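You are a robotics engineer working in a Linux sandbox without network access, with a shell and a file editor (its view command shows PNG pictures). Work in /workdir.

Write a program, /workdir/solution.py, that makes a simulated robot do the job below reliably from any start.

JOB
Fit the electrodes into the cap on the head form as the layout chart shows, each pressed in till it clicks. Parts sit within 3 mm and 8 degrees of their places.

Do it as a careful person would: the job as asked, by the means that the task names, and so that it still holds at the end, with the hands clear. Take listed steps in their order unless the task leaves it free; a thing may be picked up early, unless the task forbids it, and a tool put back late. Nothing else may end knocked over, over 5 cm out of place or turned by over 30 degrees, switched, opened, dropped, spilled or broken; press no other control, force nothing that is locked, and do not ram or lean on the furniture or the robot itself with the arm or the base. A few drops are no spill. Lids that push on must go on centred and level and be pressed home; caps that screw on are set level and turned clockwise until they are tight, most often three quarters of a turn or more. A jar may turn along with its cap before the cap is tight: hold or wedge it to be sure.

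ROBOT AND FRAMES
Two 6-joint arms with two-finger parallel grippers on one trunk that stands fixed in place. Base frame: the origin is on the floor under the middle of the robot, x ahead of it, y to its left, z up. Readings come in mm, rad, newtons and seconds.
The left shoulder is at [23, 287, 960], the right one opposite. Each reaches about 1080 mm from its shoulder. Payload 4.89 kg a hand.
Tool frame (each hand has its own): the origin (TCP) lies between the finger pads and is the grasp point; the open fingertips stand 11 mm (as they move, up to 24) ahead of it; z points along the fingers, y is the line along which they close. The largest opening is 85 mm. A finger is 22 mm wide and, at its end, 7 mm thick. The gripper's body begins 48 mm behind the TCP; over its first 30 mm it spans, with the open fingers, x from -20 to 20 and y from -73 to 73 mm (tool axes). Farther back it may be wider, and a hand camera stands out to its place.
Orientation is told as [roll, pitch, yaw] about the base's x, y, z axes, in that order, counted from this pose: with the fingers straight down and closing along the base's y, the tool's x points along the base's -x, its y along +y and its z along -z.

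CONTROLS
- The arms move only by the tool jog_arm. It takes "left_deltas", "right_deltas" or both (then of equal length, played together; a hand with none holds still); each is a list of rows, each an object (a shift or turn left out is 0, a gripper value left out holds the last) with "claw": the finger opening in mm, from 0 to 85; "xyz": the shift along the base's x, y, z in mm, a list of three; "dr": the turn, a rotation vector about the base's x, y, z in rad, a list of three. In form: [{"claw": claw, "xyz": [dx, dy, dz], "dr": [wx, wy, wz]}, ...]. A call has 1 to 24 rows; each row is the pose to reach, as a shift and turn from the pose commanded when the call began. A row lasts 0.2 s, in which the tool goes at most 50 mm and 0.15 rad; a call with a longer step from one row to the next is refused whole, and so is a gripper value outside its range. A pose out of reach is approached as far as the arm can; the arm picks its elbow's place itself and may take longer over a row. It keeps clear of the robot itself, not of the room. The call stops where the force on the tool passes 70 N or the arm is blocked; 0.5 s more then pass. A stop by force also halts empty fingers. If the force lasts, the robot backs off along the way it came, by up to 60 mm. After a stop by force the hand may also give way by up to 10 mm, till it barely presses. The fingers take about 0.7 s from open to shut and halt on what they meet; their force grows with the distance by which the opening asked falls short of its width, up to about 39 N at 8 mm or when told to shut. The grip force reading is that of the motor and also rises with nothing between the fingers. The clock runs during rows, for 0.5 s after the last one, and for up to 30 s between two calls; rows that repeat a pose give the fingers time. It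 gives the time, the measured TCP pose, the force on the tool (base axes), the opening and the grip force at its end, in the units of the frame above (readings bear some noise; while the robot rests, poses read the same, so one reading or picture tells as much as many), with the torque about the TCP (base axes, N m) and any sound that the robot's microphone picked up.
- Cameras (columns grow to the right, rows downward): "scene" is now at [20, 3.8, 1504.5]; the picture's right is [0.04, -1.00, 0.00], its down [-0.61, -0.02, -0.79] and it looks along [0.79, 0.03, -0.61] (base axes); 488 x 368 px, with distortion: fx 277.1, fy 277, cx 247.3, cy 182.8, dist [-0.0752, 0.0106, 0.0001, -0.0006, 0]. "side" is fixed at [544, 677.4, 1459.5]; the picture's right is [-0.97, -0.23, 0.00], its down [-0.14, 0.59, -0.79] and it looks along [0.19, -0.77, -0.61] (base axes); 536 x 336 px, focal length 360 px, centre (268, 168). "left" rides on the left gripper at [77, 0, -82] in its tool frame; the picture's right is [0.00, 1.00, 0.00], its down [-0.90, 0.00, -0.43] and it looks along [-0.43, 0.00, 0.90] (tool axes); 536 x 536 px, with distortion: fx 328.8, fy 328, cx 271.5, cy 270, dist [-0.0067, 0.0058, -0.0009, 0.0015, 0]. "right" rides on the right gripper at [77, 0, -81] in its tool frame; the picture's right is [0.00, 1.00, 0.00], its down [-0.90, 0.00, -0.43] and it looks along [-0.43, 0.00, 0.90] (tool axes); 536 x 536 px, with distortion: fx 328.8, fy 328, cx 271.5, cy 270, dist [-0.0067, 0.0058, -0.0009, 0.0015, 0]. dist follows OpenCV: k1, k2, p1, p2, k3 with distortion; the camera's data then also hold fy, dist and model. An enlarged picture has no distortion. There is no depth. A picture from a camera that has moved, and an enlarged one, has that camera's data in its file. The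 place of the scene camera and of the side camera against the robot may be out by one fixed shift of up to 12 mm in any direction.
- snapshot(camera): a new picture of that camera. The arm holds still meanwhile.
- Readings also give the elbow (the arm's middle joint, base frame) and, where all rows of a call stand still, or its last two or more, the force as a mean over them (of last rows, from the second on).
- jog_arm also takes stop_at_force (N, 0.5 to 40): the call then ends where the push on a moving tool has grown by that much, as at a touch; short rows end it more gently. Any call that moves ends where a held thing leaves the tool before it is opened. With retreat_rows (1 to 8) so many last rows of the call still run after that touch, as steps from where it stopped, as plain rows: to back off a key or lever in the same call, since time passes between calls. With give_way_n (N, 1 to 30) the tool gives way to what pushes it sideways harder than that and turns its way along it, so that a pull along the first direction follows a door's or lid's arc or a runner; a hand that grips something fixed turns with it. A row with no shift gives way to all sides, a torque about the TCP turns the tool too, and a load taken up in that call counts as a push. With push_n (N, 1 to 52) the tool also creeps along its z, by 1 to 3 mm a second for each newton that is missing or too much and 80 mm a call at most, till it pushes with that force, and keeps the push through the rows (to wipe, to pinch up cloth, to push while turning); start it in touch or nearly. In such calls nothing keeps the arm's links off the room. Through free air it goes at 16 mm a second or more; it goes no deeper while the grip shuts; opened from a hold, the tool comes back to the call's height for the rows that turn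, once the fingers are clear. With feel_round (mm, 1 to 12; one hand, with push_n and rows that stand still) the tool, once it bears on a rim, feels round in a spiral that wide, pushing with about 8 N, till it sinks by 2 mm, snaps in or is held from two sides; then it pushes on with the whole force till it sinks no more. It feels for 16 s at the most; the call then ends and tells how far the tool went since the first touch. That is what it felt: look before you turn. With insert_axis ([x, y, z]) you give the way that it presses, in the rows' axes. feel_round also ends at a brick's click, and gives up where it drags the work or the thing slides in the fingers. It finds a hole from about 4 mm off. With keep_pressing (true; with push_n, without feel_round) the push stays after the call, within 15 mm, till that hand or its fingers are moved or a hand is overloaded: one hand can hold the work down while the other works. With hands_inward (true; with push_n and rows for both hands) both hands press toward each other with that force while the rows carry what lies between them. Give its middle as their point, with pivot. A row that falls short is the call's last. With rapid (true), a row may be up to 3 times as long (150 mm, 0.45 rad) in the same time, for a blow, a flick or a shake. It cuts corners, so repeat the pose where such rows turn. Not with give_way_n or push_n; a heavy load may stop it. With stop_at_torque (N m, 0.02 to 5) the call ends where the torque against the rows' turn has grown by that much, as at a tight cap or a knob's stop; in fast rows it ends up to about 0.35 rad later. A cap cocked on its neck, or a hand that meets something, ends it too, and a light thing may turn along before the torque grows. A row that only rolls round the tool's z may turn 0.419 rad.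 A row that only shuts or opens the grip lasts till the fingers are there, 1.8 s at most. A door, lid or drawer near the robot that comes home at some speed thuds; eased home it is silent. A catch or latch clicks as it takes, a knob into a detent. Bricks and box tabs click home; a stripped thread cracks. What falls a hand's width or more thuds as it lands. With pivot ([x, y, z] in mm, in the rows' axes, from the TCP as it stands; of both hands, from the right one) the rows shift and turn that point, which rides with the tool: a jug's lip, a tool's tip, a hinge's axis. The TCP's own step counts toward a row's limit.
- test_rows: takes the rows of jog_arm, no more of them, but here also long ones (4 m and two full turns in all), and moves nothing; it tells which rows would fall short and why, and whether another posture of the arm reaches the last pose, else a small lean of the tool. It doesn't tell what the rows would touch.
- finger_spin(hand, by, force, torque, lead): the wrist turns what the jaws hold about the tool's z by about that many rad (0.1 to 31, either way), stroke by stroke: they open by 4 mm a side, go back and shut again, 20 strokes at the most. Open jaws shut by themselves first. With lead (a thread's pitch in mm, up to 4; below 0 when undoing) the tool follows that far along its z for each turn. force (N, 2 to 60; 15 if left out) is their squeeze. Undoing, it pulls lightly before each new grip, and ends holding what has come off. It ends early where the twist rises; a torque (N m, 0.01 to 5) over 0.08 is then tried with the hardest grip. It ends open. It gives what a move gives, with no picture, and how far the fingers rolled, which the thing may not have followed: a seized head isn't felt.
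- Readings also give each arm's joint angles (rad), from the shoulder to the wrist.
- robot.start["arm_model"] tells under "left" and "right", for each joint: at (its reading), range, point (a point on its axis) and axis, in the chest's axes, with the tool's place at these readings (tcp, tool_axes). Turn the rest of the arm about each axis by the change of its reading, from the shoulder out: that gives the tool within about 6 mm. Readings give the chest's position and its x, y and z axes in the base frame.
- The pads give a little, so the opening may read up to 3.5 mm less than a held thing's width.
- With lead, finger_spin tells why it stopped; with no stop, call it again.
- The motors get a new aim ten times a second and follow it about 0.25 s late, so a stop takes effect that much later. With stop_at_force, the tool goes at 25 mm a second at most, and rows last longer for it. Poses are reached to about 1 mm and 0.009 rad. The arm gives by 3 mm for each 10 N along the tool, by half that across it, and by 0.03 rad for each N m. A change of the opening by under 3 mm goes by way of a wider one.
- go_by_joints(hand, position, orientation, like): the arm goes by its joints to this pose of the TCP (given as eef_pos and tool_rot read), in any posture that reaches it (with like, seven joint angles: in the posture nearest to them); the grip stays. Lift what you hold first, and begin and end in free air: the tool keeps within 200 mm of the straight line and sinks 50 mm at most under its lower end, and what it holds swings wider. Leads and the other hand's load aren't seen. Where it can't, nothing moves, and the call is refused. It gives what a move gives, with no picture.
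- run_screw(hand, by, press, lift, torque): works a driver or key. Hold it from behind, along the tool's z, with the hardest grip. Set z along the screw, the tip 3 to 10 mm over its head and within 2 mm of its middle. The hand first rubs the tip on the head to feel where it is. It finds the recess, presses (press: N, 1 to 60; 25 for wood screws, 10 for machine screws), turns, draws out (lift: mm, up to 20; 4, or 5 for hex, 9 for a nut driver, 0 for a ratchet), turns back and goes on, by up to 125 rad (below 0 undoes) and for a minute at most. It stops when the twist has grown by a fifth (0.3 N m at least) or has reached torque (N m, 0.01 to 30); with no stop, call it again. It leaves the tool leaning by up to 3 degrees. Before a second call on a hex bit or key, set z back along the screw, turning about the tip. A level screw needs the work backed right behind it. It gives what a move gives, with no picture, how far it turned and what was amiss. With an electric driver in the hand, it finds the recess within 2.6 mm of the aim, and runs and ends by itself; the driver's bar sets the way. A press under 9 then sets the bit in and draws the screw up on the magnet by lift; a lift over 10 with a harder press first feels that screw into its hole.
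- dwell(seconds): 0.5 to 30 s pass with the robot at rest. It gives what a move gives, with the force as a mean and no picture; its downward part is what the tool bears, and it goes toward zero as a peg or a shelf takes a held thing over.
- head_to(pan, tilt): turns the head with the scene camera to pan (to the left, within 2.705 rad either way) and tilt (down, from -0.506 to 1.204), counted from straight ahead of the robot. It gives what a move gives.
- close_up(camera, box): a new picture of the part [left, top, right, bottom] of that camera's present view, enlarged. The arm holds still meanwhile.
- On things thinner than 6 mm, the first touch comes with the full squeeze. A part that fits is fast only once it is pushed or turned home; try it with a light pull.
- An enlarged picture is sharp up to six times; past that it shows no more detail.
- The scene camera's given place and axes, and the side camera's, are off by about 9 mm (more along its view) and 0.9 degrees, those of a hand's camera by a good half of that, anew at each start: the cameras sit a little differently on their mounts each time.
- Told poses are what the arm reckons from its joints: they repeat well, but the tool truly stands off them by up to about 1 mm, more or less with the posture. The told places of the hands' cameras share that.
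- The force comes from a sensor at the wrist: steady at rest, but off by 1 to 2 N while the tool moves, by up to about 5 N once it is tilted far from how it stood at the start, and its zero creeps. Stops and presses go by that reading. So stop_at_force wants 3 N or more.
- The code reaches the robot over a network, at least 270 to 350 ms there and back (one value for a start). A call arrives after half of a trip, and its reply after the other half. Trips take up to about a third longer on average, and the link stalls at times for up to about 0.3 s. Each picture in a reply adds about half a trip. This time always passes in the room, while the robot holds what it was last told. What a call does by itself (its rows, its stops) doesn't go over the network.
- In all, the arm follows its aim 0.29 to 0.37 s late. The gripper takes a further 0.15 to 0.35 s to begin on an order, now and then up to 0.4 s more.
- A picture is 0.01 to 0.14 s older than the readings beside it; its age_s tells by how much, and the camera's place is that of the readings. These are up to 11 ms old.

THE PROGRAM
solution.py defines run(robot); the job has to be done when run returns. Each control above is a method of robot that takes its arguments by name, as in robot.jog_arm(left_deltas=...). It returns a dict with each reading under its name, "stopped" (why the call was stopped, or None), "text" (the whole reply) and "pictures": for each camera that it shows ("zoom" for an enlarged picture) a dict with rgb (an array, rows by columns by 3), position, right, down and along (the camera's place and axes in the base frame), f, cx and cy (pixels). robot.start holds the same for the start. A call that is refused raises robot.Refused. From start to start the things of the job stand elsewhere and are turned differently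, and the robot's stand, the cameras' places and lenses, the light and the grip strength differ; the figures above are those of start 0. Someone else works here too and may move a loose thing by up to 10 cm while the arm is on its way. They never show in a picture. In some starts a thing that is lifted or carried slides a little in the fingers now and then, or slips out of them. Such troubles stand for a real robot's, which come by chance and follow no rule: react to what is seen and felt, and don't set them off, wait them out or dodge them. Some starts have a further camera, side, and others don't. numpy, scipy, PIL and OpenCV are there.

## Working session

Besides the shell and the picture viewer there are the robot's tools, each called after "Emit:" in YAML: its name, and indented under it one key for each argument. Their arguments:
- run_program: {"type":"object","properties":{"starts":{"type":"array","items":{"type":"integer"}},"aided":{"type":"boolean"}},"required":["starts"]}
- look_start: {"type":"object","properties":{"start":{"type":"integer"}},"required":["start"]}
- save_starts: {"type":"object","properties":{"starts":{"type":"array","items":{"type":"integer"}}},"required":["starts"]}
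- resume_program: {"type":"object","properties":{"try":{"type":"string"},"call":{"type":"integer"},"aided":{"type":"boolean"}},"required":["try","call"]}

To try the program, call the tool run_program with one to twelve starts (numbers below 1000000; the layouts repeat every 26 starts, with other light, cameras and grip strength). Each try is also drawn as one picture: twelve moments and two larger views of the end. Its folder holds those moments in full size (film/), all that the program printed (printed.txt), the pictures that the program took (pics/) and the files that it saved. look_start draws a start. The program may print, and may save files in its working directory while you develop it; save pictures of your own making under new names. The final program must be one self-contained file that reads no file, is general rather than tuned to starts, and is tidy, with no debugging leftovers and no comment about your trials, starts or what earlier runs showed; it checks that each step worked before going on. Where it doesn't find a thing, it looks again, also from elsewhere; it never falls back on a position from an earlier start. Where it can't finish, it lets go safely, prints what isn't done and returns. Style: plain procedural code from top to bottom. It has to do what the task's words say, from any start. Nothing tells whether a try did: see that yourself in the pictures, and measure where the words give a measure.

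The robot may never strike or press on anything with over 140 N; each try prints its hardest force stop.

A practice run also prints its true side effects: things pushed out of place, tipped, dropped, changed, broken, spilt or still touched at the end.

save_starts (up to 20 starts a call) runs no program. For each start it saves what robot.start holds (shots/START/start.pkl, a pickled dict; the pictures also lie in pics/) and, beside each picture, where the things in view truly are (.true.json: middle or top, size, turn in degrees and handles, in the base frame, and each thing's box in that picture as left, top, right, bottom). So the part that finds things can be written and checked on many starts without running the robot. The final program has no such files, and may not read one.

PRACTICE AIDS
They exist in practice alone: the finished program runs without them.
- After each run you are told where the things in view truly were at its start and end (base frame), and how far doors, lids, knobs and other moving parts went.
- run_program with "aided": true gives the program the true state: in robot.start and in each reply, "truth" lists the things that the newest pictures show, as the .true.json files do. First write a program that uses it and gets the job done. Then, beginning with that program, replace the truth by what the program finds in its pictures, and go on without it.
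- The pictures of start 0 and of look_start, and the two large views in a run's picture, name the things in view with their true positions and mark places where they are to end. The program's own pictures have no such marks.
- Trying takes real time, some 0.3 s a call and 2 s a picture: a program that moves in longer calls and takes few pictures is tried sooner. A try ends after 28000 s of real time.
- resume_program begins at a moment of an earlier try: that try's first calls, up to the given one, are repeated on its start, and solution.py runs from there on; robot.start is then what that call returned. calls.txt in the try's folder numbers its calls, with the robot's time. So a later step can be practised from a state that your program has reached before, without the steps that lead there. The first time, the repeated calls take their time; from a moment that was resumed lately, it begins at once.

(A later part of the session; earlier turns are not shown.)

Emit:
run_program:
  starts: [98,99,100,101,102,103,104,105,106,107,108,109]

```text
start 98: the program ran to its end; ended at 768 s after 338 calls; force stops 0; side effects: none; picture: runs/031_start98/film.png
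truly, at the start (base frame, mm): cap electrode middle [668.0, -127.0, 734.0], turned -115.0 degrees; cap electrode middle [647.0, -185.0, 734.0], turned -168.0 degrees; cap electrode middle [740.0, 143.0, 734.0], turned -107.0 degrees; cap electrode middle [685.0, -318.0, 734.0], turned 95.0 degrees; cap electrode middle [813.0, -376.0, 734.0], turned -173.0 degrees; cap electrode middle [623.0, -236.0, 734.0], turned 68.0 degrees; cap electrode middle [614.0, -88.0, 734.0], turned -91.0 degrees; cap electrode middle [679.0, 105.0, 734.0], turned -44.0 degrees; cap electrode middle [770.0, -72.0, 734.0], turned 102.0 degrees; cap electrode middle [845.0, -310.0, 734.0], turned 8.0 degrees; cap electrode middle [680.0, -77.0, 734.0], turned 93.0 degrees
truly, at the end (base frame, mm): cap electrode middle [700.0, -180.0, 935.0], turned 129.0 degrees; cap electrode middle [735.0, -180.0, 951.0], turned 171.0 degrees; cap electrode middle [775.0, -180.0, 957.0], turned -67.0 degrees; cap electrode middle [740.0, -247.0, 923.0], turned 4.0 degrees; cap electrode middle [775.0, -217.0, 949.0], turned -94.0 degrees; cap electrode middle [775.0, -249.0, 928.0], turned -12.0 degrees; cap electrode middle [810.0, -247.0, 923.0], turned -148.0 degrees; cap electrode middle [775.0, -143.0, 949.0], turned 14.0 degrees; cap electrode middle [740.0, -113.0, 923.0], turned -172.0 degrees; cap electrode middle [775.0, -111.0, 928.0], turned -16.0 degrees; cap electrode middle [810.0, -113.0, 923.0], turned -169.0 degrees
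truly, parts that move: electrode box catch turns from 0 (shut) to 90 (open) degrees: 0 at the start, 0 to 0 on the way, 0 at the end; white mailer right inner wall turns from 90 (shut) to 0 (open) degrees: 0 at the start, 0 to 0 on the way, 0 at the end; white mailer right wall top turns from 90 (shut) to 0 (open) degrees: 0 at the start, 0 to 0 on the way, 0 at the end; white mailer right outer wall turns from 90 (shut) to 0 (open) degrees: -0 at the start, -0 to -0 on the way, -0 at the end; white mailer right back ear turns from 90 (shut) to 0 (open) degrees: 0 at the start, 0 to 0 on the way, 0 at the end; electrode box lid turns from 0 (shut) to 105 (open) degrees: -0 at the start, -0 to -0 on the way, -0 at the end; white mailer right front ear turns from 90 (shut) to 0 (open) degrees: -0 at the start, -0 to -0 on the way, -0 at the end; top drawer unit drawer slides from 0 (shut) to 455 (open) mm: 0 at the start, 0 to 0 on the way, 0 at the end
All 11 electrodes are fitted and have clicked.

start 99: the program ran to its end; ended at 756 s after 335 calls; force stops 0; side effects: none; picture: runs/031_start99/film.png
truly, at the start (base frame, mm): cap electrode middle [659.0, 37.0, 734.0], turned 169.0 degrees; cap electrode middle [770.0, -369.0, 734.0], turned -103.0 degrees; cap electrode middle [777.0, -148.0, 734.0], turned 147.0 degrees; cap electrode middle [713.0, -211.0, 734.0], turned 132.0 degrees; cap electrode middle [955.0, -407.0, 734.0], turned 51.0 degrees; cap electrode middle [698.0, -429.0, 734.0], turned -161.0 degrees; cap electrode middle [834.0, -472.0, 734.0], turned -149.0 degrees; cap electrode middle [858.0, -116.0, 734.0], turned -79.0 degrees; cap electrode middle [969.0, -89.0, 734.0], turned -36.0 degrees; cap electrode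 middle [907.0, -121.0, 734.0], turned -178.0 degrees; cap electrode middle [710.0, -317.0, 734.0], turned 29.0 degrees
truly, at the end (base frame, mm): cap electrode middle [750.0, -230.0, 935.0], turned 138.0 degrees; cap electrode middle [785.0, -230.0, 951.0], turned 28.0 degrees; cap electrode middle [825.0, -230.0, 957.0], turned -63.0 degrees; cap electrode middle [790.0, -297.0, 923.0], turned 124.0 degrees; cap electrode middle [860.0, -297.0, 923.0], turned 20.0 degrees; cap electrode middle [825.0, -267.0, 949.0], turned 131.0 degrees; cap electrode middle [825.0, -299.0, 928.0], turned -38.0 degrees; cap electrode middle [825.0, -161.0, 928.0], turned -6.0 degrees; cap electrode middle [790.0, -163.0, 923.0], turned 29.0 degrees; cap electrode middle [825.0, -193.0, 949.0], turned -169.0 degrees; cap electrode middle [860.0, -163.0, 923.0], turned -1.0 degrees
truly, parts that move: white mailer front wall turns from 90 (shut) to 0 (open) degrees: 0 at the start, 0 to 0 on the way, 0 at the end; white mailer right front ear turns from 90 (shut) to 0 (open) degrees: -0 at the start, -0 to -0 on the way, -0 at the end; electrode box catch turns from 0 (shut) to 90 (open) degrees: 0 at the start, 0 to 0 on the way, 0 at the end; electrode box lid turns from 0 (shut) to 105 (open) degrees: -0 at the start, -0 to -0 on the way, -0 at the end; stapler arm turns from 0 (shut) to 9 (open) degrees: -0 at the start, -0 to -0 on the way, -0 at the end; white mailer right inner wall turns from 90 (shut) to 0 (open) degrees: 0 at the start, 0 to 0 on the way, 0 at the end; white mailer right wall top turns from 90 (shut) to 0 (open) degrees: 0 at the start, 0 to 0 on the way, 0 at the end; white mailer right back ear turns from 90 (shut) to 0 (open) degrees: 0 at the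 start, 0 to 0 on the way, 0 at the end
All 11 electrodes are fitted and have clicked.

start 100: the program ran to its end; ended at 847 s after 372 calls; force stops 0; side effects: none; picture: runs/031_start100/film.png
truly, at the start (base frame, mm): cap electrode middle [883.0, 111.0, 734.0], turned 135.0 degrees; cap electrode middle [591.0, -223.0, 734.0], turned 76.0 degrees; cap electrode middle [725.0, -199.0, 734.0], turned 170.0 degrees; cap electrode middle [843.0, -196.0, 734.0], turned 170.0 degrees; cap electrode middle [648.0, -21.0, 734.0], turned 144.0 degrees; cap electrode middle [589.0, 39.0, 734.0], turned -82.0 degrees; cap electrode middle [587.0, -39.0, 734.0], turned -66.0 degrees; cap electrode middle [656.0, -170.0, 734.0], turned 170.0 degrees; cap electrode middle [689.0, 205.0, 734.0], turned 18.0 degrees; cap electrode middle [581.0, -100.0, 734.0], turned -87.0 degrees; cap electrode middle [717.0, 22.0, 734.0], turned 93.0 degrees
truly, at the end (base frame, mm): cap electrode middle [700.0, -80.0, 935.0], turned 140.0 degrees; cap electrode middle [735.0, -80.0, 951.0], turned 115.0 degrees; cap electrode middle [775.0, -80.0, 957.0], turned 149.0 degrees; cap electrode middle [775.0, -117.0, 949.0], turned 28.0 degrees; cap electrode middle [740.0, -147.0, 923.0], turned 134.0 degrees; cap electrode middle [775.0, -149.0, 928.0], turned -106.0 degrees; cap electrode middle [810.0, -147.0, 923.0], turned -119.0 degrees; cap electrode middle [775.0, -11.0, 928.0], turned -27.0 degrees; cap electrode middle [775.0, -43.0, 949.0], turned 26.0 degrees; cap electrode middle [810.0, -13.0, 923.0], turned -18.0 degrees; cap electrode middle [740.0, -13.0, 923.0], turned -36.0 degrees
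truly, parts that move: white mailer right inner wall turns from 90 (shut) to 0 (open) degrees: 0 at the start, 0 to 0 on the way, 0 at the end; white mailer right wall top turns from 90 (shut) to 0 (open) degrees: 0 at the start, 0 to 0 on the way, 0 at the end; white mailer right back ear turns from 90 (shut) to 0 (open) degrees: 0 at the start, 0 to 0 on the way, 0 at the end; white mailer right outer wall turns from 90 (shut) to 0 (open) degrees: -0 at the start, -0 to -0 on the way, -0 at the end; electrode box catch turns from 0 (shut) to 90 (open) degrees: 0 at the start, 0 to 0 on the way, 0 at the end; white mailer right front ear turns from 90 (shut) to 0 (open) degrees: -0 at the start, -0 to -0 on the way, -0 at the end; electrode box lid turns from 0 (shut) to 105 (open) degrees: -0 at the start, -0 to -0 on the way, -0 at the end; white mailer right lid wing turns from 90 (shut) to 0 (open) degrees: 0 at the start, 0 to 0 on the way, 0 at the end
The right hand has lost its blue electrode; the table is searched again.
All 11 electrodes are fitted and have clicked.

start 101: the program ran to its end; ended at 886 s after 372 calls; force stops 0; side effects: none; picture: runs/031_start101/film.png
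truly, at the start (base frame, mm): cap electrode middle [702.0, -179.0, 734.0], turned 69.0 degrees; cap electrode middle [572.0, -319.0, 734.0], turned 94.0 degrees; cap electrode middle [593.0, -95.0, 734.0], turned -3.0 degrees; cap electrode middle [694.0, -330.0, 734.0], turned -54.0 degrees; cap electrode middle [636.0, -37.0, 734.0], turned -57.0 degrees; cap electrode middle [581.0, -224.0, 734.0], turned 65.0 degrees; cap electrode middle [566.0, -268.0, 734.0], turned 33.0 degrees; cap electrode middle [840.0, 53.0, 734.0], turned 107.0 degrees; cap electrode middle [725.0, 43.0, 734.0], turned -116.0 degrees; cap electrode middle [596.0, -143.0, 734.0], turned 103.0 degrees; cap electrode middle [679.0, 239.0, 734.0], turned -58.0 degrees
truly, at the end (base frame, mm): cap electrode middle [700.0, -80.0, 935.0], turned 45.0 degrees; cap electrode middle [735.0, -80.0, 951.0], turned 154.0 degrees; cap electrode middle [775.0, -80.0, 957.0], turned 27.0 degrees; cap electrode middle [740.0, -147.0, 923.0], turned 13.0 degrees; cap electrode middle [775.0, -117.0, 949.0], turned -119.0 degrees; cap electrode middle [810.0, -147.0, 923.0], turned 10.0 degrees; cap electrode middle [775.0, -148.0, 928.0], turned 43.0 degrees; cap electrode middle [775.0, -42.0, 949.0], turned 45.0 degrees; cap electrode middle [740.0, -13.0, 923.0], turned 10.0 degrees; cap electrode middle [810.0, -13.0, 923.0], turned 175.0 degrees; cap electrode middle [775.0, -11.0, 928.0], turned 102.0 degrees
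truly, parts that move: white mailer right inner wall turns from 90 (shut) to 0 (open) degrees: 0 at the start, 0 to 0 on the way, 0 at the end; white mailer right wall top turns from 90 (shut) to 0 (open) degrees: 0 at the start, 0 to 0 on the way, 0 at the end; white mailer right back ear turns from 90 (shut) to 0 (open) degrees: 0 at the start, 0 to 0 on the way, 0 at the end; white mailer right lid wing turns from 90 (shut) to 0 (open) degrees: 0 at the start, 0 to 0 on the way, 0 at the end; electrode box catch turns from 0 (shut) to 90 (open) degrees: 0 at the start, 0 to 0 on the way, 0 at the end; white mailer right outer wall turns from 90 (shut) to 0 (open) degrees: -0 at the start, -0 to -0 on the way, -0 at the end; white mailer right front ear turns from 90 (shut) to 0 (open) degrees: -0 at the start, -0 to -0 on the way, -0 at the end; electrode box lid turns from 0 (shut) to 105 (open) degrees: -0 at the start, -0 to -0 on the way, -0 at the end
All 11 electrodes are fitted and have clicked.

start 102: the program ran to its end; ended at 715 s after 322 calls; force stops 0; side effects: none; picture: runs/031_start102/film.png
truly, at the start (base frame, mm): cap electrode middle [876.0, 100.0, 734.0], turned -163.0 degrees; cap electrode middle [646.0, 117.0, 734.0], turned 72.0 degrees; cap electrode middle [737.0, 76.0, 734.0], turned -100.0 degrees; cap electrode middle [612.0, -116.0, 734.0], turned -174.0 degrees; cap electrode middle [671.0, 58.0, 734.0], turned -5.0 degrees; cap electrode middle [671.0, -42.0, 734.0], turned -121.0 degrees; cap electrode middle [928.0, -218.0, 734.0], turned 12.0 degrees; cap electrode middle [699.0, 10.0, 734.0], turned -134.0 degrees; cap electrode middle [895.0, 175.0, 734.0], turned 47.0 degrees; cap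 electrode middle [621.0, -11.0, 734.0], turned 123.0 degrees; cap electrode middle [795.0, -142.0, 734.0], turned 16.0 degrees
truly, at the end (base frame, mm): cap electrode middle [750.0, -30.0, 935.0], turned -109.0 degrees; cap electrode middle [785.0, -30.0, 951.0], turned 43.0 degrees; cap electrode middle [825.0, -30.0, 957.0], turned -111.0 degrees; cap electrode middle [825.0, -99.0, 928.0], turned -175.0 degrees; cap electrode middle [825.0, -67.0, 949.0], turned 43.0 degrees; cap electrode middle [790.0, -97.0, 923.0], turned -141.0 degrees; cap electrode middle [860.0, -97.0, 923.0], turned -15.0 degrees; cap electrode middle [825.0, 7.0, 949.0], turned -41.0 degrees; cap electrode middle [860.0, 37.0, 923.0], turned 108.0 degrees; cap electrode middle [825.0, 39.0, 928.0], turned 133.0 degrees; cap electrode middle [790.0, 37.0, 923.0], turned 4.0 degrees
truly, parts that move: white mailer right inner wall turns from 90 (shut) to 0 (open) degrees: 0 at the start, 0 to 0 on the way, 0 at the end; white mailer right wall top turns from 90 (shut) to 0 (open) degrees: 0 at the start, 0 to 0 on the way, 0 at the end; white mailer right back ear turns from 90 (shut) to 0 (open) degrees: 0 at the start, 0 to 0 on the way, 0 at the end; white mailer right outer wall turns from 90 (shut) to 0 (open) degrees: -0 at the start, -0 to -0 on the way, -0 at the end; white mailer right lid wing turns from 90 (shut) to 0 (open) degrees: 0 at the start, 0 to 0 on the way, 0 at the end; electrode box catch turns from 0 (shut) to 90 (open) degrees: 0 at the start, 0 to 0 on the way, 0 at the end; electrode box lid turns from 0 (shut) to 105 (open) degrees: -0 at the start, -0 to -0 on the way, -0 at the end; stapler arm turns from 0 (shut) to 9 (open) degrees: -0 at the start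, -0 to -0 on the way, -0 at the end
All 11 electrodes are fitted and have clicked.

start 103: the program ran to its end; ended at 793 s after 347 calls; force stops 0; side effects: none; picture: runs/031_start103/film.png
truly, at the start (base frame, mm): cap electrode middle [805.0, 4.0, 734.0], turned -43.0 degrees; cap electrode middle [569.0, -389.0, 734.0], turned -69.0 degrees; cap electrode middle [689.0, -120.0, 734.0], turned 72.0 degrees; cap electrode middle [558.0, -437.0, 734.0], turned -7.0 degrees; cap electrode middle [552.0, -328.0, 734.0], turned 35.0 degrees; cap electrode middle [586.0, -269.0, 734.0], turned -7.0 degrees; cap electrode middle [590.0, -180.0, 734.0], turned -2.0 degrees; cap electrode middle [626.0, -344.0, 734.0], turned 161.0 degrees; cap electrode middle [523.0, -266.0, 734.0], turned 150.0 degrees; cap electrode middle [818.0, -298.0, 734.0], turned 4.0 degrees; cap electrode middle [788.0, -79.0, 734.0], turned 9.0 degrees
truly, at the end (base frame, mm): cap electrode middle [650.0, -230.0, 935.0], turned -38.0 degrees; cap electrode middle [685.0, -230.0, 951.0], turned -70.0 degrees; cap electrode middle [725.0, -230.0, 957.0], turned 173.0 degrees; cap electrode middle [725.0, -298.0, 928.0], turned 67.0 degrees; cap electrode middle [760.0, -297.0, 923.0], turned 17.0 degrees; cap electrode middle [690.0, -297.0, 923.0], turned -25.0 degrees; cap electrode middle [725.0, -267.0, 949.0], turned -92.0 degrees; cap electrode middle [725.0, -192.0, 949.0], turned 152.0 degrees; cap electrode middle [760.0, -163.0, 923.0], turned 139.0 degrees; cap electrode middle [690.0, -163.0, 923.0], turned 61.0 degrees; cap electrode middle [725.0, -161.0, 928.0], turned 6.0 degrees
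truly, parts that move: white mailer front wall turns from 90 (shut) to 0 (open) degrees: 0 at the start, 0 to 0 on the way, 0 at the end; white mailer right inner wall turns from 90 (shut) to 0 (open) degrees: 0 at the start, 0 to 0 on the way, 0 at the end; white mailer right wall top turns from 90 (shut) to 0 (open) degrees: 0 at the start, 0 to 0 on the way, 0 at the end; white mailer right lid wing turns from 90 (shut) to 0 (open) degrees: 0 at the start, 0 to 0 on the way, 0 at the end; electrode box catch turns from 0 (shut) to 90 (open) degrees: 0 at the start, 0 to 0 on the way, 0 at the end; white mailer right back ear turns from 90 (shut) to 0 (open) degrees: 0 at the start, 0 to 0 on the way, 0 at the end; white mailer right outer wall turns from 90 (shut) to 0 (open) degrees: -0 at the start, -0 to -0 on the way, -0 at the end; electrode box lid turns from 0 (shut) to 105 (open) degrees: -0 at the start, -0 to -0 on the way, -0 at the end
All 11 electrodes are fitted and have clicked.

start 104: the program ran to its end; ended at 851 s after 363 calls; force stops 0; side effects: none; picture: runs/031_start104/film.png
truly, at the start (base frame, mm): cap electrode middle [695.0, -34.0, 734.0], turned -45.0 degrees; cap electrode middle [900.0, -172.0, 734.0], turned 95.0 degrees; cap electrode middle [651.0, -29.0, 734.0], turned -134.0 degrees; cap electrode middle [745.0, -164.0, 734.0], turned 142.0 degrees; cap electrode middle [626.0, -155.0, 734.0], turned -22.0 degrees; cap electrode middle [727.0, 108.0, 734.0], turned -174.0 degrees; cap electrode middle [623.0, -233.0, 734.0], turned -8.0 degrees; cap electrode middle [911.0, 122.0, 734.0], turned 47.0 degrees; cap electrode middle [682.0, 237.0, 728.0], turned 36.0 degrees; cap electrode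 middle [888.0, 229.0, 734.0], turned -70.0 degrees; cap electrode middle [721.0, 57.0, 734.0], turned 142.0 degrees
truly, at the end (base frame, mm): cap electrode middle [750.0, -30.0, 935.0], turned 103.0 degrees; cap electrode middle [785.0, -30.0, 951.0], turned 95.0 degrees; cap electrode middle [825.0, -30.0, 957.0], turned -74.0 degrees; cap electrode middle [825.0, -67.0, 949.0], turned -16.0 degrees; cap electrode middle [860.0, -97.0, 923.0], turned -72.0 degrees; cap electrode middle [790.0, -97.0, 923.0], turned -44.0 degrees; cap electrode middle [825.0, -99.0, 928.0], turned -6.0 degrees; cap electrode middle [790.0, 37.0, 923.0], turned -89.0 degrees; cap electrode middle [825.0, 39.0, 928.0], turned -157.0 degrees; cap electrode middle [860.0, 37.0, 923.0], turned -27.0 degrees; cap electrode middle [825.0, 7.0, 949.0], turned -169.0 degrees
truly, parts that move: white mailer right inner wall turns from 90 (shut) to 0 (open) degrees: 0 at the start, 0 to 0 on the way, 0 at the end; white mailer right wall top turns from 90 (shut) to 0 (open) degrees: 0 at the start, 0 to 0 on the way, 0 at the end; white mailer right back ear turns from 90 (shut) to 0 (open) degrees: 0 at the start, 0 to 0 on the way, 0 at the end; white mailer right outer wall turns from 90 (shut) to 0 (open) degrees: -0 at the start, -0 to -0 on the way, -0 at the end; electrode box catch turns from 0 (shut) to 90 (open) degrees: 0 at the start, 0 to 0 on the way, 0 at the end; white mailer right lid wing turns from 90 (shut) to 0 (open) degrees: 0 at the start, 0 to 0 on the way, 0 at the end; electrode box lid turns from 0 (shut) to 105 (open) degrees: -0 at the start, -0 to -0 on the way, -0 at the end; white mailer right front ear turns from 90 (shut) to 0 (open) degrees: -0 at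 the start, -0 to -0 on the way, -0 at the end
The left hand has lost its blue electrode; the table is searched again.
All 11 electrodes are fitted and have clicked.

start 105: the program ran to its end; ended at 795 s after 340 calls; force stops 0; side effects: none; picture: runs/031_start105/film.png
truly, at the start (base frame, mm): cap electrode middle [846.0, 214.0, 734.0], turned -129.0 degrees; cap electrode middle [882.0, 13.0, 734.0], turned 179.0 degrees; cap electrode middle [732.0, 275.0, 734.0], turned 67.0 degrees; cap electrode middle [659.0, -115.0, 734.0], turned 84.0 degrees; cap electrode middle [703.0, 51.0, 734.0], turned -27.0 degrees; cap electrode middle [844.0, 45.0, 734.0], turned 36.0 degrees; cap electrode middle [758.0, -210.0, 734.0], turned -41.0 degrees; cap electrode middle [784.0, 38.0, 734.0], turned 11.0 degrees; cap electrode middle [587.0, 76.0, 734.0], turned 90.0 degrees; cap electrode middle [631.0, -64.0, 734.0], turned 84.0 degrees; cap electrode middle [844.0, 134.0, 734.0], turned -79.0 degrees
truly, at the end (base frame, mm): cap electrode middle [700.0, -80.0, 935.0], turned -124.0 degrees; cap electrode middle [735.0, -80.0, 951.0], turned -140.0 degrees; cap electrode middle [775.0, -80.0, 957.0], turned 7.0 degrees; cap electrode middle [810.0, -147.0, 923.0], turned 17.0 degrees; cap electrode middle [740.0, -147.0, 923.0], turned 31.0 degrees; cap electrode middle [775.0, -117.0, 949.0], turned 34.0 degrees; cap electrode middle [775.0, -149.0, 928.0], turned -150.0 degrees; cap electrode middle [740.0, -13.0, 923.0], turned 41.0 degrees; cap electrode middle [775.0, -11.0, 928.0], turned 118.0 degrees; cap electrode middle [775.0, -43.0, 949.0], turned 147.0 degrees; cap electrode middle [810.0, -13.0, 923.0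], turned -57.0 degrees
truly, parts that move: white mailer right inner wall turns from 90 (shut) to 0 (open) degrees: 0 at the start, 0 to 0 on the way, 0 at the end; white mailer right wall top turns from 90 (shut) to 0 (open) degrees: 0 at the start, 0 to 0 on the way, 0 at the end; white mailer right back ear turns from 90 (shut) to 0 (open) degrees: 0 at the start, 0 to 0 on the way, 0 at the end; white mailer right outer wall turns from 90 (shut) to 0 (open) degrees: -0 at the start, -0 to -0 on the way, -0 at the end; electrode box catch turns from 0 (shut) to 90 (open) degrees: 0 at the start, 0 to 0 on the way, 0 at the end; white mailer right front ear turns from 90 (shut) to 0 (open) degrees: -0 at the start, -0 to -0 on the way, -0 at the end; white mailer right lid wing turns from 90 (shut) to 0 (open) degrees: 0 at the start, 0 to 0 on the way, 0 at the end; electrode box lid turns from 0 (shut) to 105 (open) degrees: -0 at the start, -0 to -0 on the way, -0 at the end
All 11 electrodes are fitted and have clicked.

start 106: the program ran to its end; ended at 832 s after 359 calls; force stops 0; side effects: none; picture: runs/031_start106/film.png
truly, at the start (base frame, mm): cap electrode middle [716.0, 255.0, 734.0], turned -53.0 degrees; cap electrode middle [598.0, -22.0, 734.0], turned 10.0 degrees; cap electrode middle [714.0, 36.0, 734.0], turned 111.0 degrees; cap electrode middle [641.0, -288.0, 734.0], turned -34.0 degrees; cap electrode middle [590.0, -251.0, 734.0], turned 48.0 degrees; cap electrode middle [875.0, -306.0, 734.0], turned 83.0 degrees; cap electrode middle [608.0, -155.0, 734.0], turned -158.0 degrees; cap electrode middle [690.0, -23.0, 734.0], turned -58.0 degrees; cap electrode middle [653.0, 163.0, 734.0], turned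 71.0 degrees; cap electrode middle [654.0, 18.0, 734.0], turned -162.0 degrees; cap electrode middle [664.0, -175.0, 734.0], turned -38.0 degrees
truly, at the end (base frame, mm): cap electrode middle [700.0, -80.0, 935.0], turned -68.0 degrees; cap electrode middle [735.0, -80.0, 951.0], turned -10.0 degrees; cap electrode middle [775.0, -80.0, 957.0], turned 121.0 degrees; cap electrode middle [740.0, -147.0, 923.0], turned -35.0 degrees; cap electrode middle [810.0, -147.0, 923.0], turned 12.0 degrees; cap electrode middle [775.0, -149.0, 928.0], turned 17.0 degrees; cap electrode middle [775.0, -117.0, 949.0], turned -66.0 degrees; cap electrode middle [740.0, -13.0, 923.0], turned 165.0 degrees; cap electrode middle [775.0, -43.0, 949.0], turned 19.0 degrees; cap electrode middle [810.0, -13.0, 923.0], turned -129.0 degrees; cap electrode middle [775.0, -11.0, 928.0], turned -29.0 degrees
truly, parts that move: white mailer right inner wall turns from 90 (shut) to 0 (open) degrees: 0 at the start, 0 to 0 on the way, 0 at the end; white mailer right wall top turns from 90 (shut) to 0 (open) degrees: 0 at the start, 0 to 0 on the way, 0 at the end; white mailer right outer wall turns from 90 (shut) to 0 (open) degrees: -0 at the start, -0 to -0 on the way, -0 at the end; white mailer right back ear turns from 90 (shut) to 0 (open) degrees: 0 at the start, 0 to 0 on the way, 0 at the end; electrode box catch turns from 0 (shut) to 90 (open) degrees: 0 at the start, 0 to 0 on the way, 0 at the end; white mailer right front ear turns from 90 (shut) to 0 (open) degrees: -0 at the start, -0 to -0 on the way, -0 at the end; electrode box lid turns from 0 (shut) to 105 (open) degrees: -0 at the start, -0 to -0 on the way, -0 at the end; stapler arm turns from 0 (shut) to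 9 (open) degrees: -0 at the start, -0 to -0 on the way, -0 at the end
All 11 electrodes are fitted and have clicked.

start 107: the program ran to its end; ended at 735 s after 326 calls; force stops 0; side effects: none; picture: runs/031_start107/film.png
truly, at the start (base frame, mm): cap electrode middle [591.0, -72.0, 734.0], turned 2.0 degrees; cap electrode middle [920.0, -243.0, 734.0], turned -98.0 degrees; cap electrode middle [577.0, -182.0, 734.0], turned -110.0 degrees; cap electrode middle [783.0, 50.0, 734.0], turned -121.0 degrees; cap electrode middle [684.0, -159.0, 734.0], turned -77.0 degrees; cap electrode middle [626.0, -140.0, 734.0], turned 164.0 degrees; cap electrode middle [642.0, -59.0, 734.0], turned -8.0 degrees; cap electrode middle [693.0, 217.0, 734.0], turned -17.0 degrees; cap electrode middle [627.0, -192.0, 734.0], turned -103.0 degrees; cap electrode middle [603.0, 14.0, 734.0], turned -118.0 degrees; cap electrode middle [839.0, 69.0, 734.0], turned -17.0 degrees
truly, at the end (base frame, mm): cap electrode middle [700.0, -80.0, 935.0], turned -43.0 degrees; cap electrode middle [735.0, -80.0, 951.0], turned -117.0 degrees; cap electrode middle [775.0, -80.0, 957.0], turned -5.0 degrees; cap electrode middle [740.0, -147.0, 923.0], turned -42.0 degrees; cap electrode middle [775.0, -117.0, 949.0], turned -176.0 degrees; cap electrode middle [810.0, -147.0, 923.0], turned 44.0 degrees; cap electrode middle [775.0, -149.0, 928.0], turned -9.0 degrees; cap electrode middle [775.0, -43.0, 949.0], turned -6.0 degrees; cap electrode middle [775.0, -11.0, 928.0], turned -82.0 degrees; cap electrode middle [810.0, -13.0, 923.0], turned -39.0 degrees; cap electrode middle [740.0, -13.0, 923.0], turned -16.0 degrees
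truly, parts that move: electrode box catch turns from 0 (shut) to 90 (open) degrees: 0 at the start, 0 to 0 on the way, 0 at the end; white mailer right inner wall turns from 90 (shut) to 0 (open) degrees: 0 at the start, 0 to 0 on the way, 0 at the end; white mailer right wall top turns from 90 (shut) to 0 (open) degrees: 0 at the start, 0 to 0 on the way, 0 at the end; white mailer right back ear turns from 90 (shut) to 0 (open) degrees: 0 at the start, 0 to 0 on the way, 0 at the end; white mailer right outer wall turns from 90 (shut) to 0 (open) degrees: -0 at the start, -0 to -0 on the way, -0 at the end; white mailer right front ear turns from 90 (shut) to 0 (open) degrees: -0 at the start, -0 to -0 on the way, -0 at the end; electrode box lid turns from 0 (shut) to 105 (open) degrees: -0 at the start, -0 to -0 on the way, -0 at the end; white mailer right lid wing turns from 90 (shut) to 0 (open) degrees: 0 at the start, 0 to 0 on the way, 0 at the end
All 11 electrodes are fitted and have clicked.

start 108: the program ran to its end; ended at 816 s after 357 calls; force stops 0; side effects: none; picture: runs/031_start108/film.png
truly, at the start (base frame, mm): cap electrode middle [735.0, 240.0, 734.0], turned 69.0 degrees; cap electrode middle [395.0, 29.0, 734.0], turned -27.0 degrees; cap electrode middle [586.0, -145.0, 734.0], turned 76.0 degrees; cap electrode middle [470.0, -22.0, 734.0], turned -3.0 degrees; cap electrode middle [594.0, 71.0, 734.0], turned -29.0 degrees; cap electrode middle [543.0, -68.0, 734.0], turned -90.0 degrees; cap electrode middle [616.0, 115.0, 734.0], turned 107.0 degrees; cap electrode middle [538.0, 27.0, 734.0], turned 121.0 degrees; cap electrode middle [502.0, 51.0, 734.0], turned -141.0 degrees; cap electrode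 middle [606.0, 233.0, 734.0], turned 55.0 degrees; cap electrode middle [817.0, 189.0, 734.0], turned -39.0 degrees
truly, at the end (base frame, mm): cap electrode middle [580.0, 14.0, 935.0], turned 0.0 degrees; cap electrode middle [605.0, -11.0, 951.0], turned -27.0 degrees; cap electrode middle [633.0, -39.0, 957.0], turned 65.0 degrees; cap electrode middle [610.0, -112.0, 923.0], turned -51.0 degrees; cap electrode middle [584.0, -87.0, 928.0], turned -17.0 degrees; cap electrode middle [560.0, -61.0, 923.0], turned 46.0 degrees; cap electrode middle [606.0, -65.0, 949.0], turned 167.0 degrees; cap electrode middle [655.0, 33.0, 923.0], turned -119.0 degrees; cap electrode middle [705.0, -17.0, 923.0], turned -100.0 degrees; cap electrode middle [659.0, -13.0, 949.0], turned 147.0 degrees; cap electrode middle [681.0, 9.0, 928.0], turned -62.0 degrees
truly, parts that move: white mailer right inner wall turns from 90 (shut) to 0 (open) degrees: 0 at the start, 0 to 0 on the way, 0 at the end; electrode box catch turns from 0 (shut) to 90 (open) degrees: 0 at the start, 0 to 0 on the way, 0 at the end; white mailer right wall top turns from 90 (shut) to 0 (open) degrees: 0 at the start, 0 to 0 on the way, 0 at the end; white mailer right outer wall turns from 90 (shut) to 0 (open) degrees: -0 at the start, -0 to -0 on the way, -0 at the end; white mailer right back ear turns from 90 (shut) to 0 (open) degrees: 0 at the start, 0 to 0 on the way, 0 at the end; electrode box lid turns from 0 (shut) to 105 (open) degrees: -0 at the start, -0 to -0 on the way, -0 at the end; white mailer right lid wing turns from 90 (shut) to 0 (open) degrees: 0 at the start, 0 to 0 on the way, 0 at the end; white mailer right front ear turns from 90 (shut) to 0 (open) degrees: -0 at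 the start, -0 to -0 on the way, -0 at the end
All 11 electrodes are fitted and have clicked.

start 109: the program ran to its end; ended at 765 s after 339 calls; force stops 0; side effects: none; picture: runs/031_start109/film.png
truly, at the start (base frame, mm): cap electrode middle [944.0, 105.0, 734.0], turned -4.0 degrees; cap electrode middle [721.0, 20.0, 734.0], turned -23.0 degrees; cap electrode middle [778.0, 310.0, 734.0], turned -28.0 degrees; cap electrode middle [890.0, -163.0, 734.0], turned -26.0 degrees; cap electrode middle [770.0, -136.0, 734.0], turned 108.0 degrees; cap electrode middle [901.0, 110.0, 734.0], turned 49.0 degrees; cap electrode middle [637.0, -136.0, 734.0], turned -132.0 degrees; cap electrode middle [693.0, 75.0, 734.0], turned -84.0 degrees; cap electrode middle [710.0, -82.0, 734.0], turned 30.0 degrees; cap electrode middle [641.0, -86.0, 734.0], turned 66.0 degrees; cap electrode middle [774.0, 230.0, 734.0], turned 99.0 degrees
truly, at the end (base frame, mm): cap electrode middle [750.0, -30.0, 935.0], turned 31.0 degrees; cap electrode middle [785.0, -30.0, 951.0], turned -112.0 degrees; cap electrode middle [825.0, -30.0, 957.0], turned -89.0 degrees; cap electrode middle [860.0, -97.0, 923.0], turned -135.0 degrees; cap electrode middle [825.0, -67.0, 949.0], turned -11.0 degrees; cap electrode middle [790.0, -97.0, 923.0], turned 97.0 degrees; cap electrode middle [825.0, -99.0, 928.0], turned 172.0 degrees; cap electrode middle [860.0, 37.0, 923.0], turned -20.0 degrees; cap electrode middle [790.0, 37.0, 923.0], turned 162.0 degrees; cap electrode middle [825.0, 39.0, 928.0], turned 84.0 degrees; cap electrode middle [825.0, 7.0, 949.0], turned -70.0 degrees
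truly, parts that move: white mailer right inner wall turns from 90 (shut) to 0 (open) degrees: 0 at the start, 0 to 0 on the way, 0 at the end; white mailer right back ear turns from 90 (shut) to 0 (open) degrees: 0 at the start, 0 to 0 on the way, 0 at the end; white mailer right wall top turns from 90 (shut) to 0 (open) degrees: 0 at the start, 0 to 0 on the way, 0 at the end; white mailer right lid wing turns from 90 (shut) to 0 (open) degrees: 0 at the start, 0 to 0 on the way, 0 at the end; electrode box catch turns from 0 (shut) to 90 (open) degrees: 0 at the start, 0 to 0 on the way, 0 at the end; electrode box lid turns from 0 (shut) to 105 (open) degrees: -0 at the start, -0 to -0 on the way, -0 at the end; white mailer right outer wall turns from 90 (shut) to 0 (open) degrees: -0 at the start, -0 to -0 on the way, -0 at the end; white mailer right front ear turns from 90 (shut) to 0 (open) degrees: -0 at the start, -0 to -0 on the way, -0 at the end
All 11 electrodes are fitted and have clicked.
```

```bash
cd /workdir && cat tmp/caps.py && python3 tmp/caps.py 031 && cat runs/031_start*/printed.txt | sort | uniq -c
```

```text
import sys; sys.path.insert(0,'tmp')
from u import *
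ims=[]
for d in sorted(glob.glob('runs/'+sys.argv[1]+'*'),key=lambda d:int(d.split('start')[1])):
    fs=sorted(glob.glob(d+'/pics/*zoom.png'),key=lambda f:int(os.path.basename(f).split('_')[0]))
    if not ims: ims.append(lab(cv2.resize(load(fs[3 if 0 else 1])['rgb'],(300,300),interpolation=cv2.INTER_AREA),'chart'))
    c=load(fs[-1]); up=np.array([c['right'][0],c['down'][0]]); a=np.degrees(np.arctan2(up[0],-up[1]))
    im=cv2.resize(c['rgb'],(300,300),interpolation=cv2.INTER_AREA)
    ims.append(lab(cv2.warpAffine(im,cv2.getRotationMatrix2D((150,150),a,1),(300,300)),d.split('start')[1]))
save('a',mont(ims,5))
     12 All 11 electrodes are fitted and have clicked.
      1 The left hand has lost its blue electrode; the table is searched again.
      1 The right hand has lost its blue electrode; the table is searched again.
```

View /workdir/tmp/a.png

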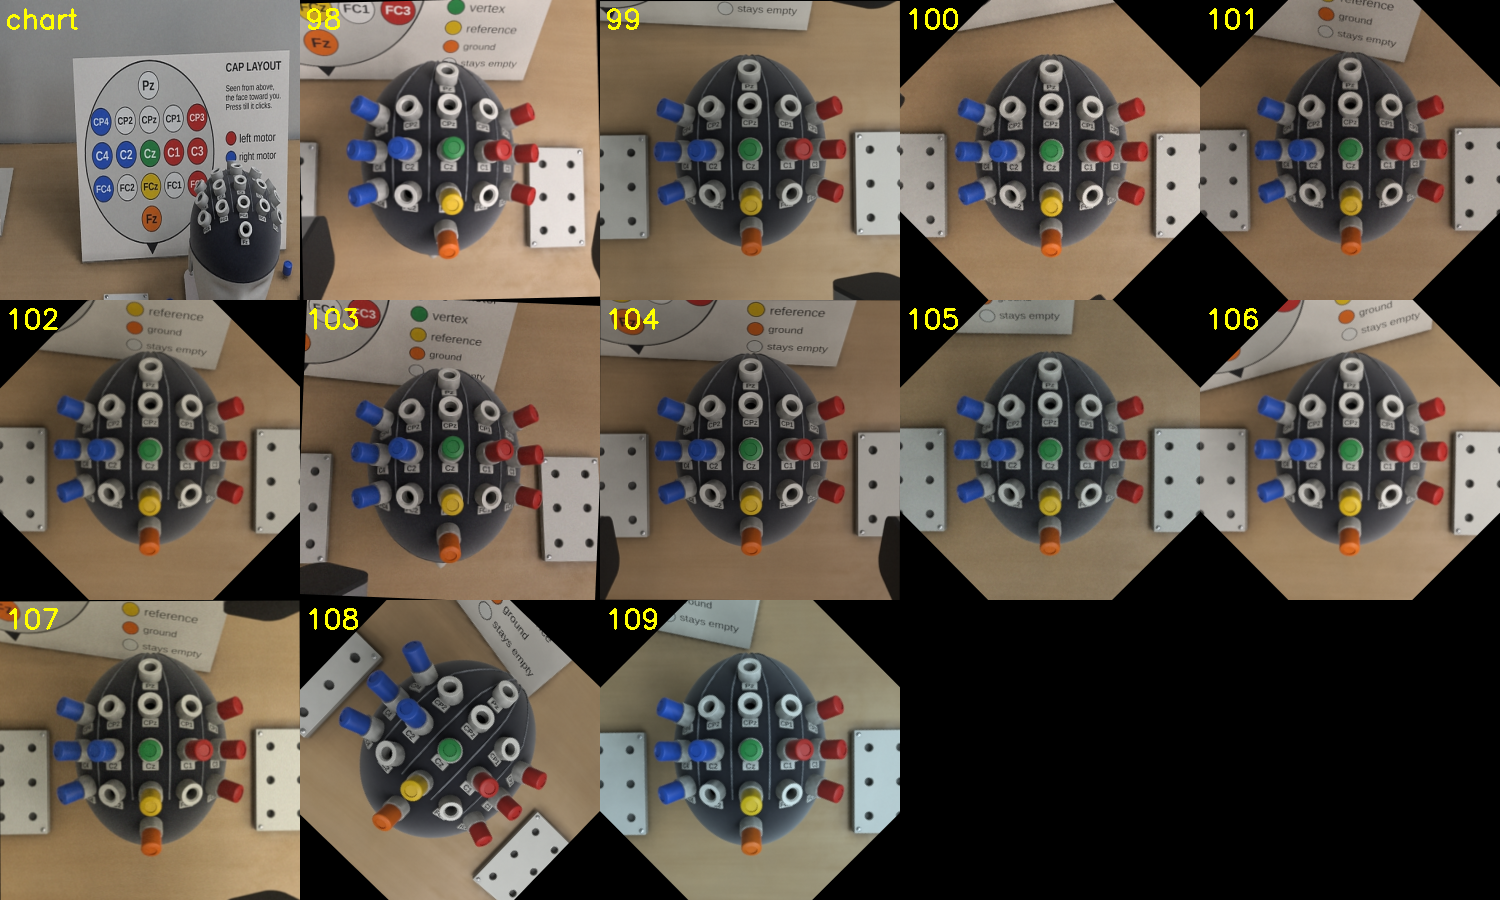

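View /workdir/runs/031_start104/film.png

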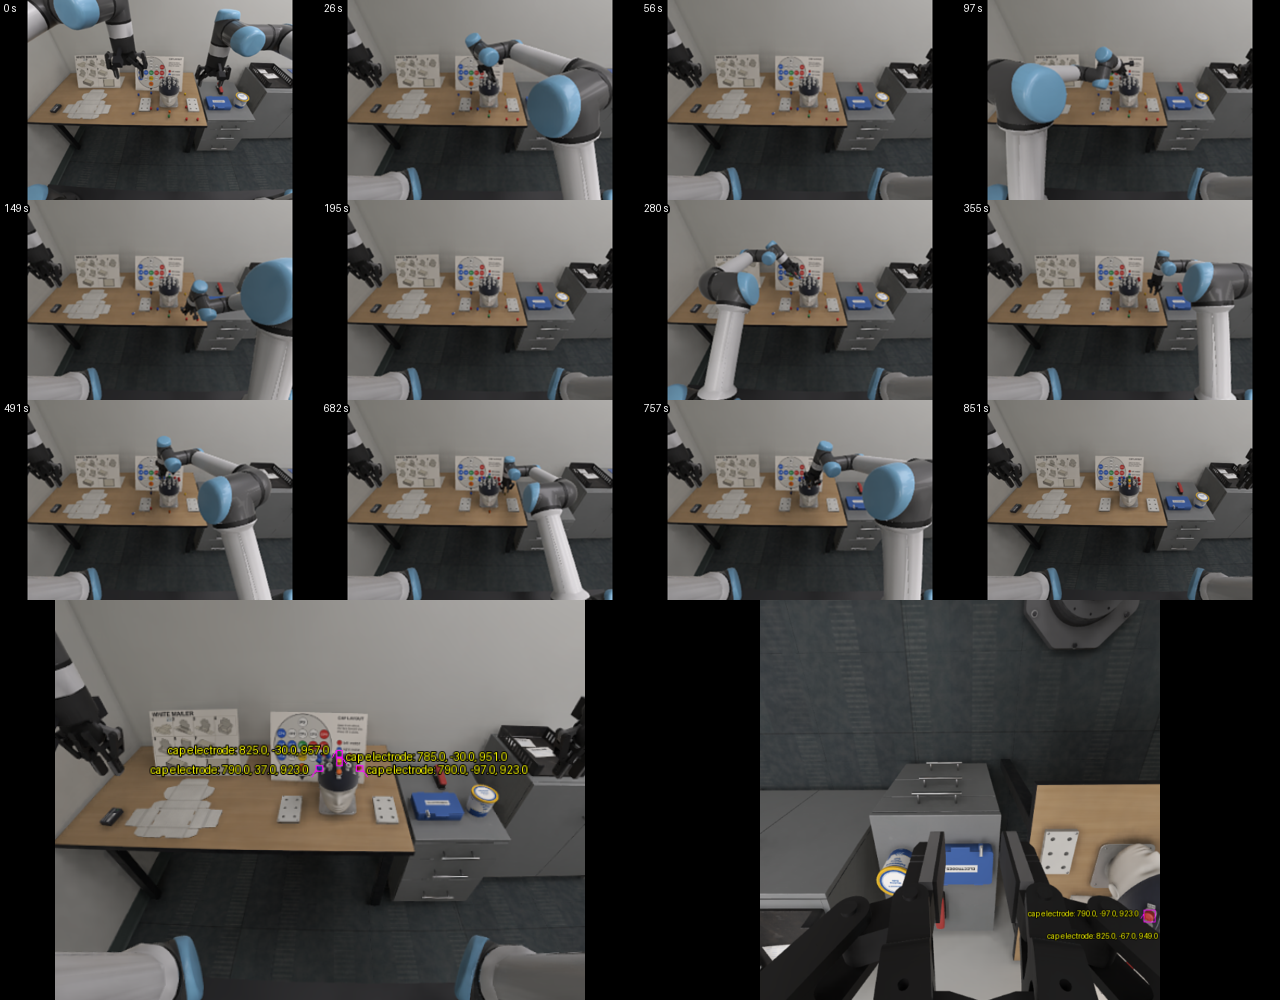

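```bash
cd /workdir && cmp solution.py runs/031_start109/solution.py && cmp solution.py runs/027_start86/solution.py && echo "same file as in both runs"; grep -nE "open\(|pickle|truth|np\.load|imwrite|imread|note\(|sleep|TODO|debug|import " solution.py; grep -nE "^\s*#" solution.py | grep -v -- '-----'; awk 'length>112' solution.py | wc -l
```

```text
same file as in both runs
11:import cv2
12:import numpy as np
13:from scipy.ndimage import distance_transform_edt, map_coordinates
14:from scipy.optimize import least_squares, minimize
15:from scipy.sparse.csgraph import dijkstra
16:from scipy.spatial.transform import Rotation
33:# An electrode is told by the middle of its coloured body and its axis, from the pin to the top.
38:# The head's frame: origin on the middle holder, x away from the face. Sites are (row, column).
62:# The chart's frame: origin on its middle disc, x up the leaning board, z out of its face.
68:# Hue from, hue to, least and most saturation, in a picture balanced on the table's wood.
74:# The table is mapped in square cells, from a corner at the robot's right.
131:# A posture is the arm's heading, its wrist's place out and up from the shoulder, and the
132:# tool's pitch, lean and spin. Straight lines between postures stay within reach.
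409:# A view is a picture without distortion, with its camera's pose, focal length and centre.
1060:# A grip is an electrode's centre and axis in the tool's frame, with the fingers' opening before it.
0
```

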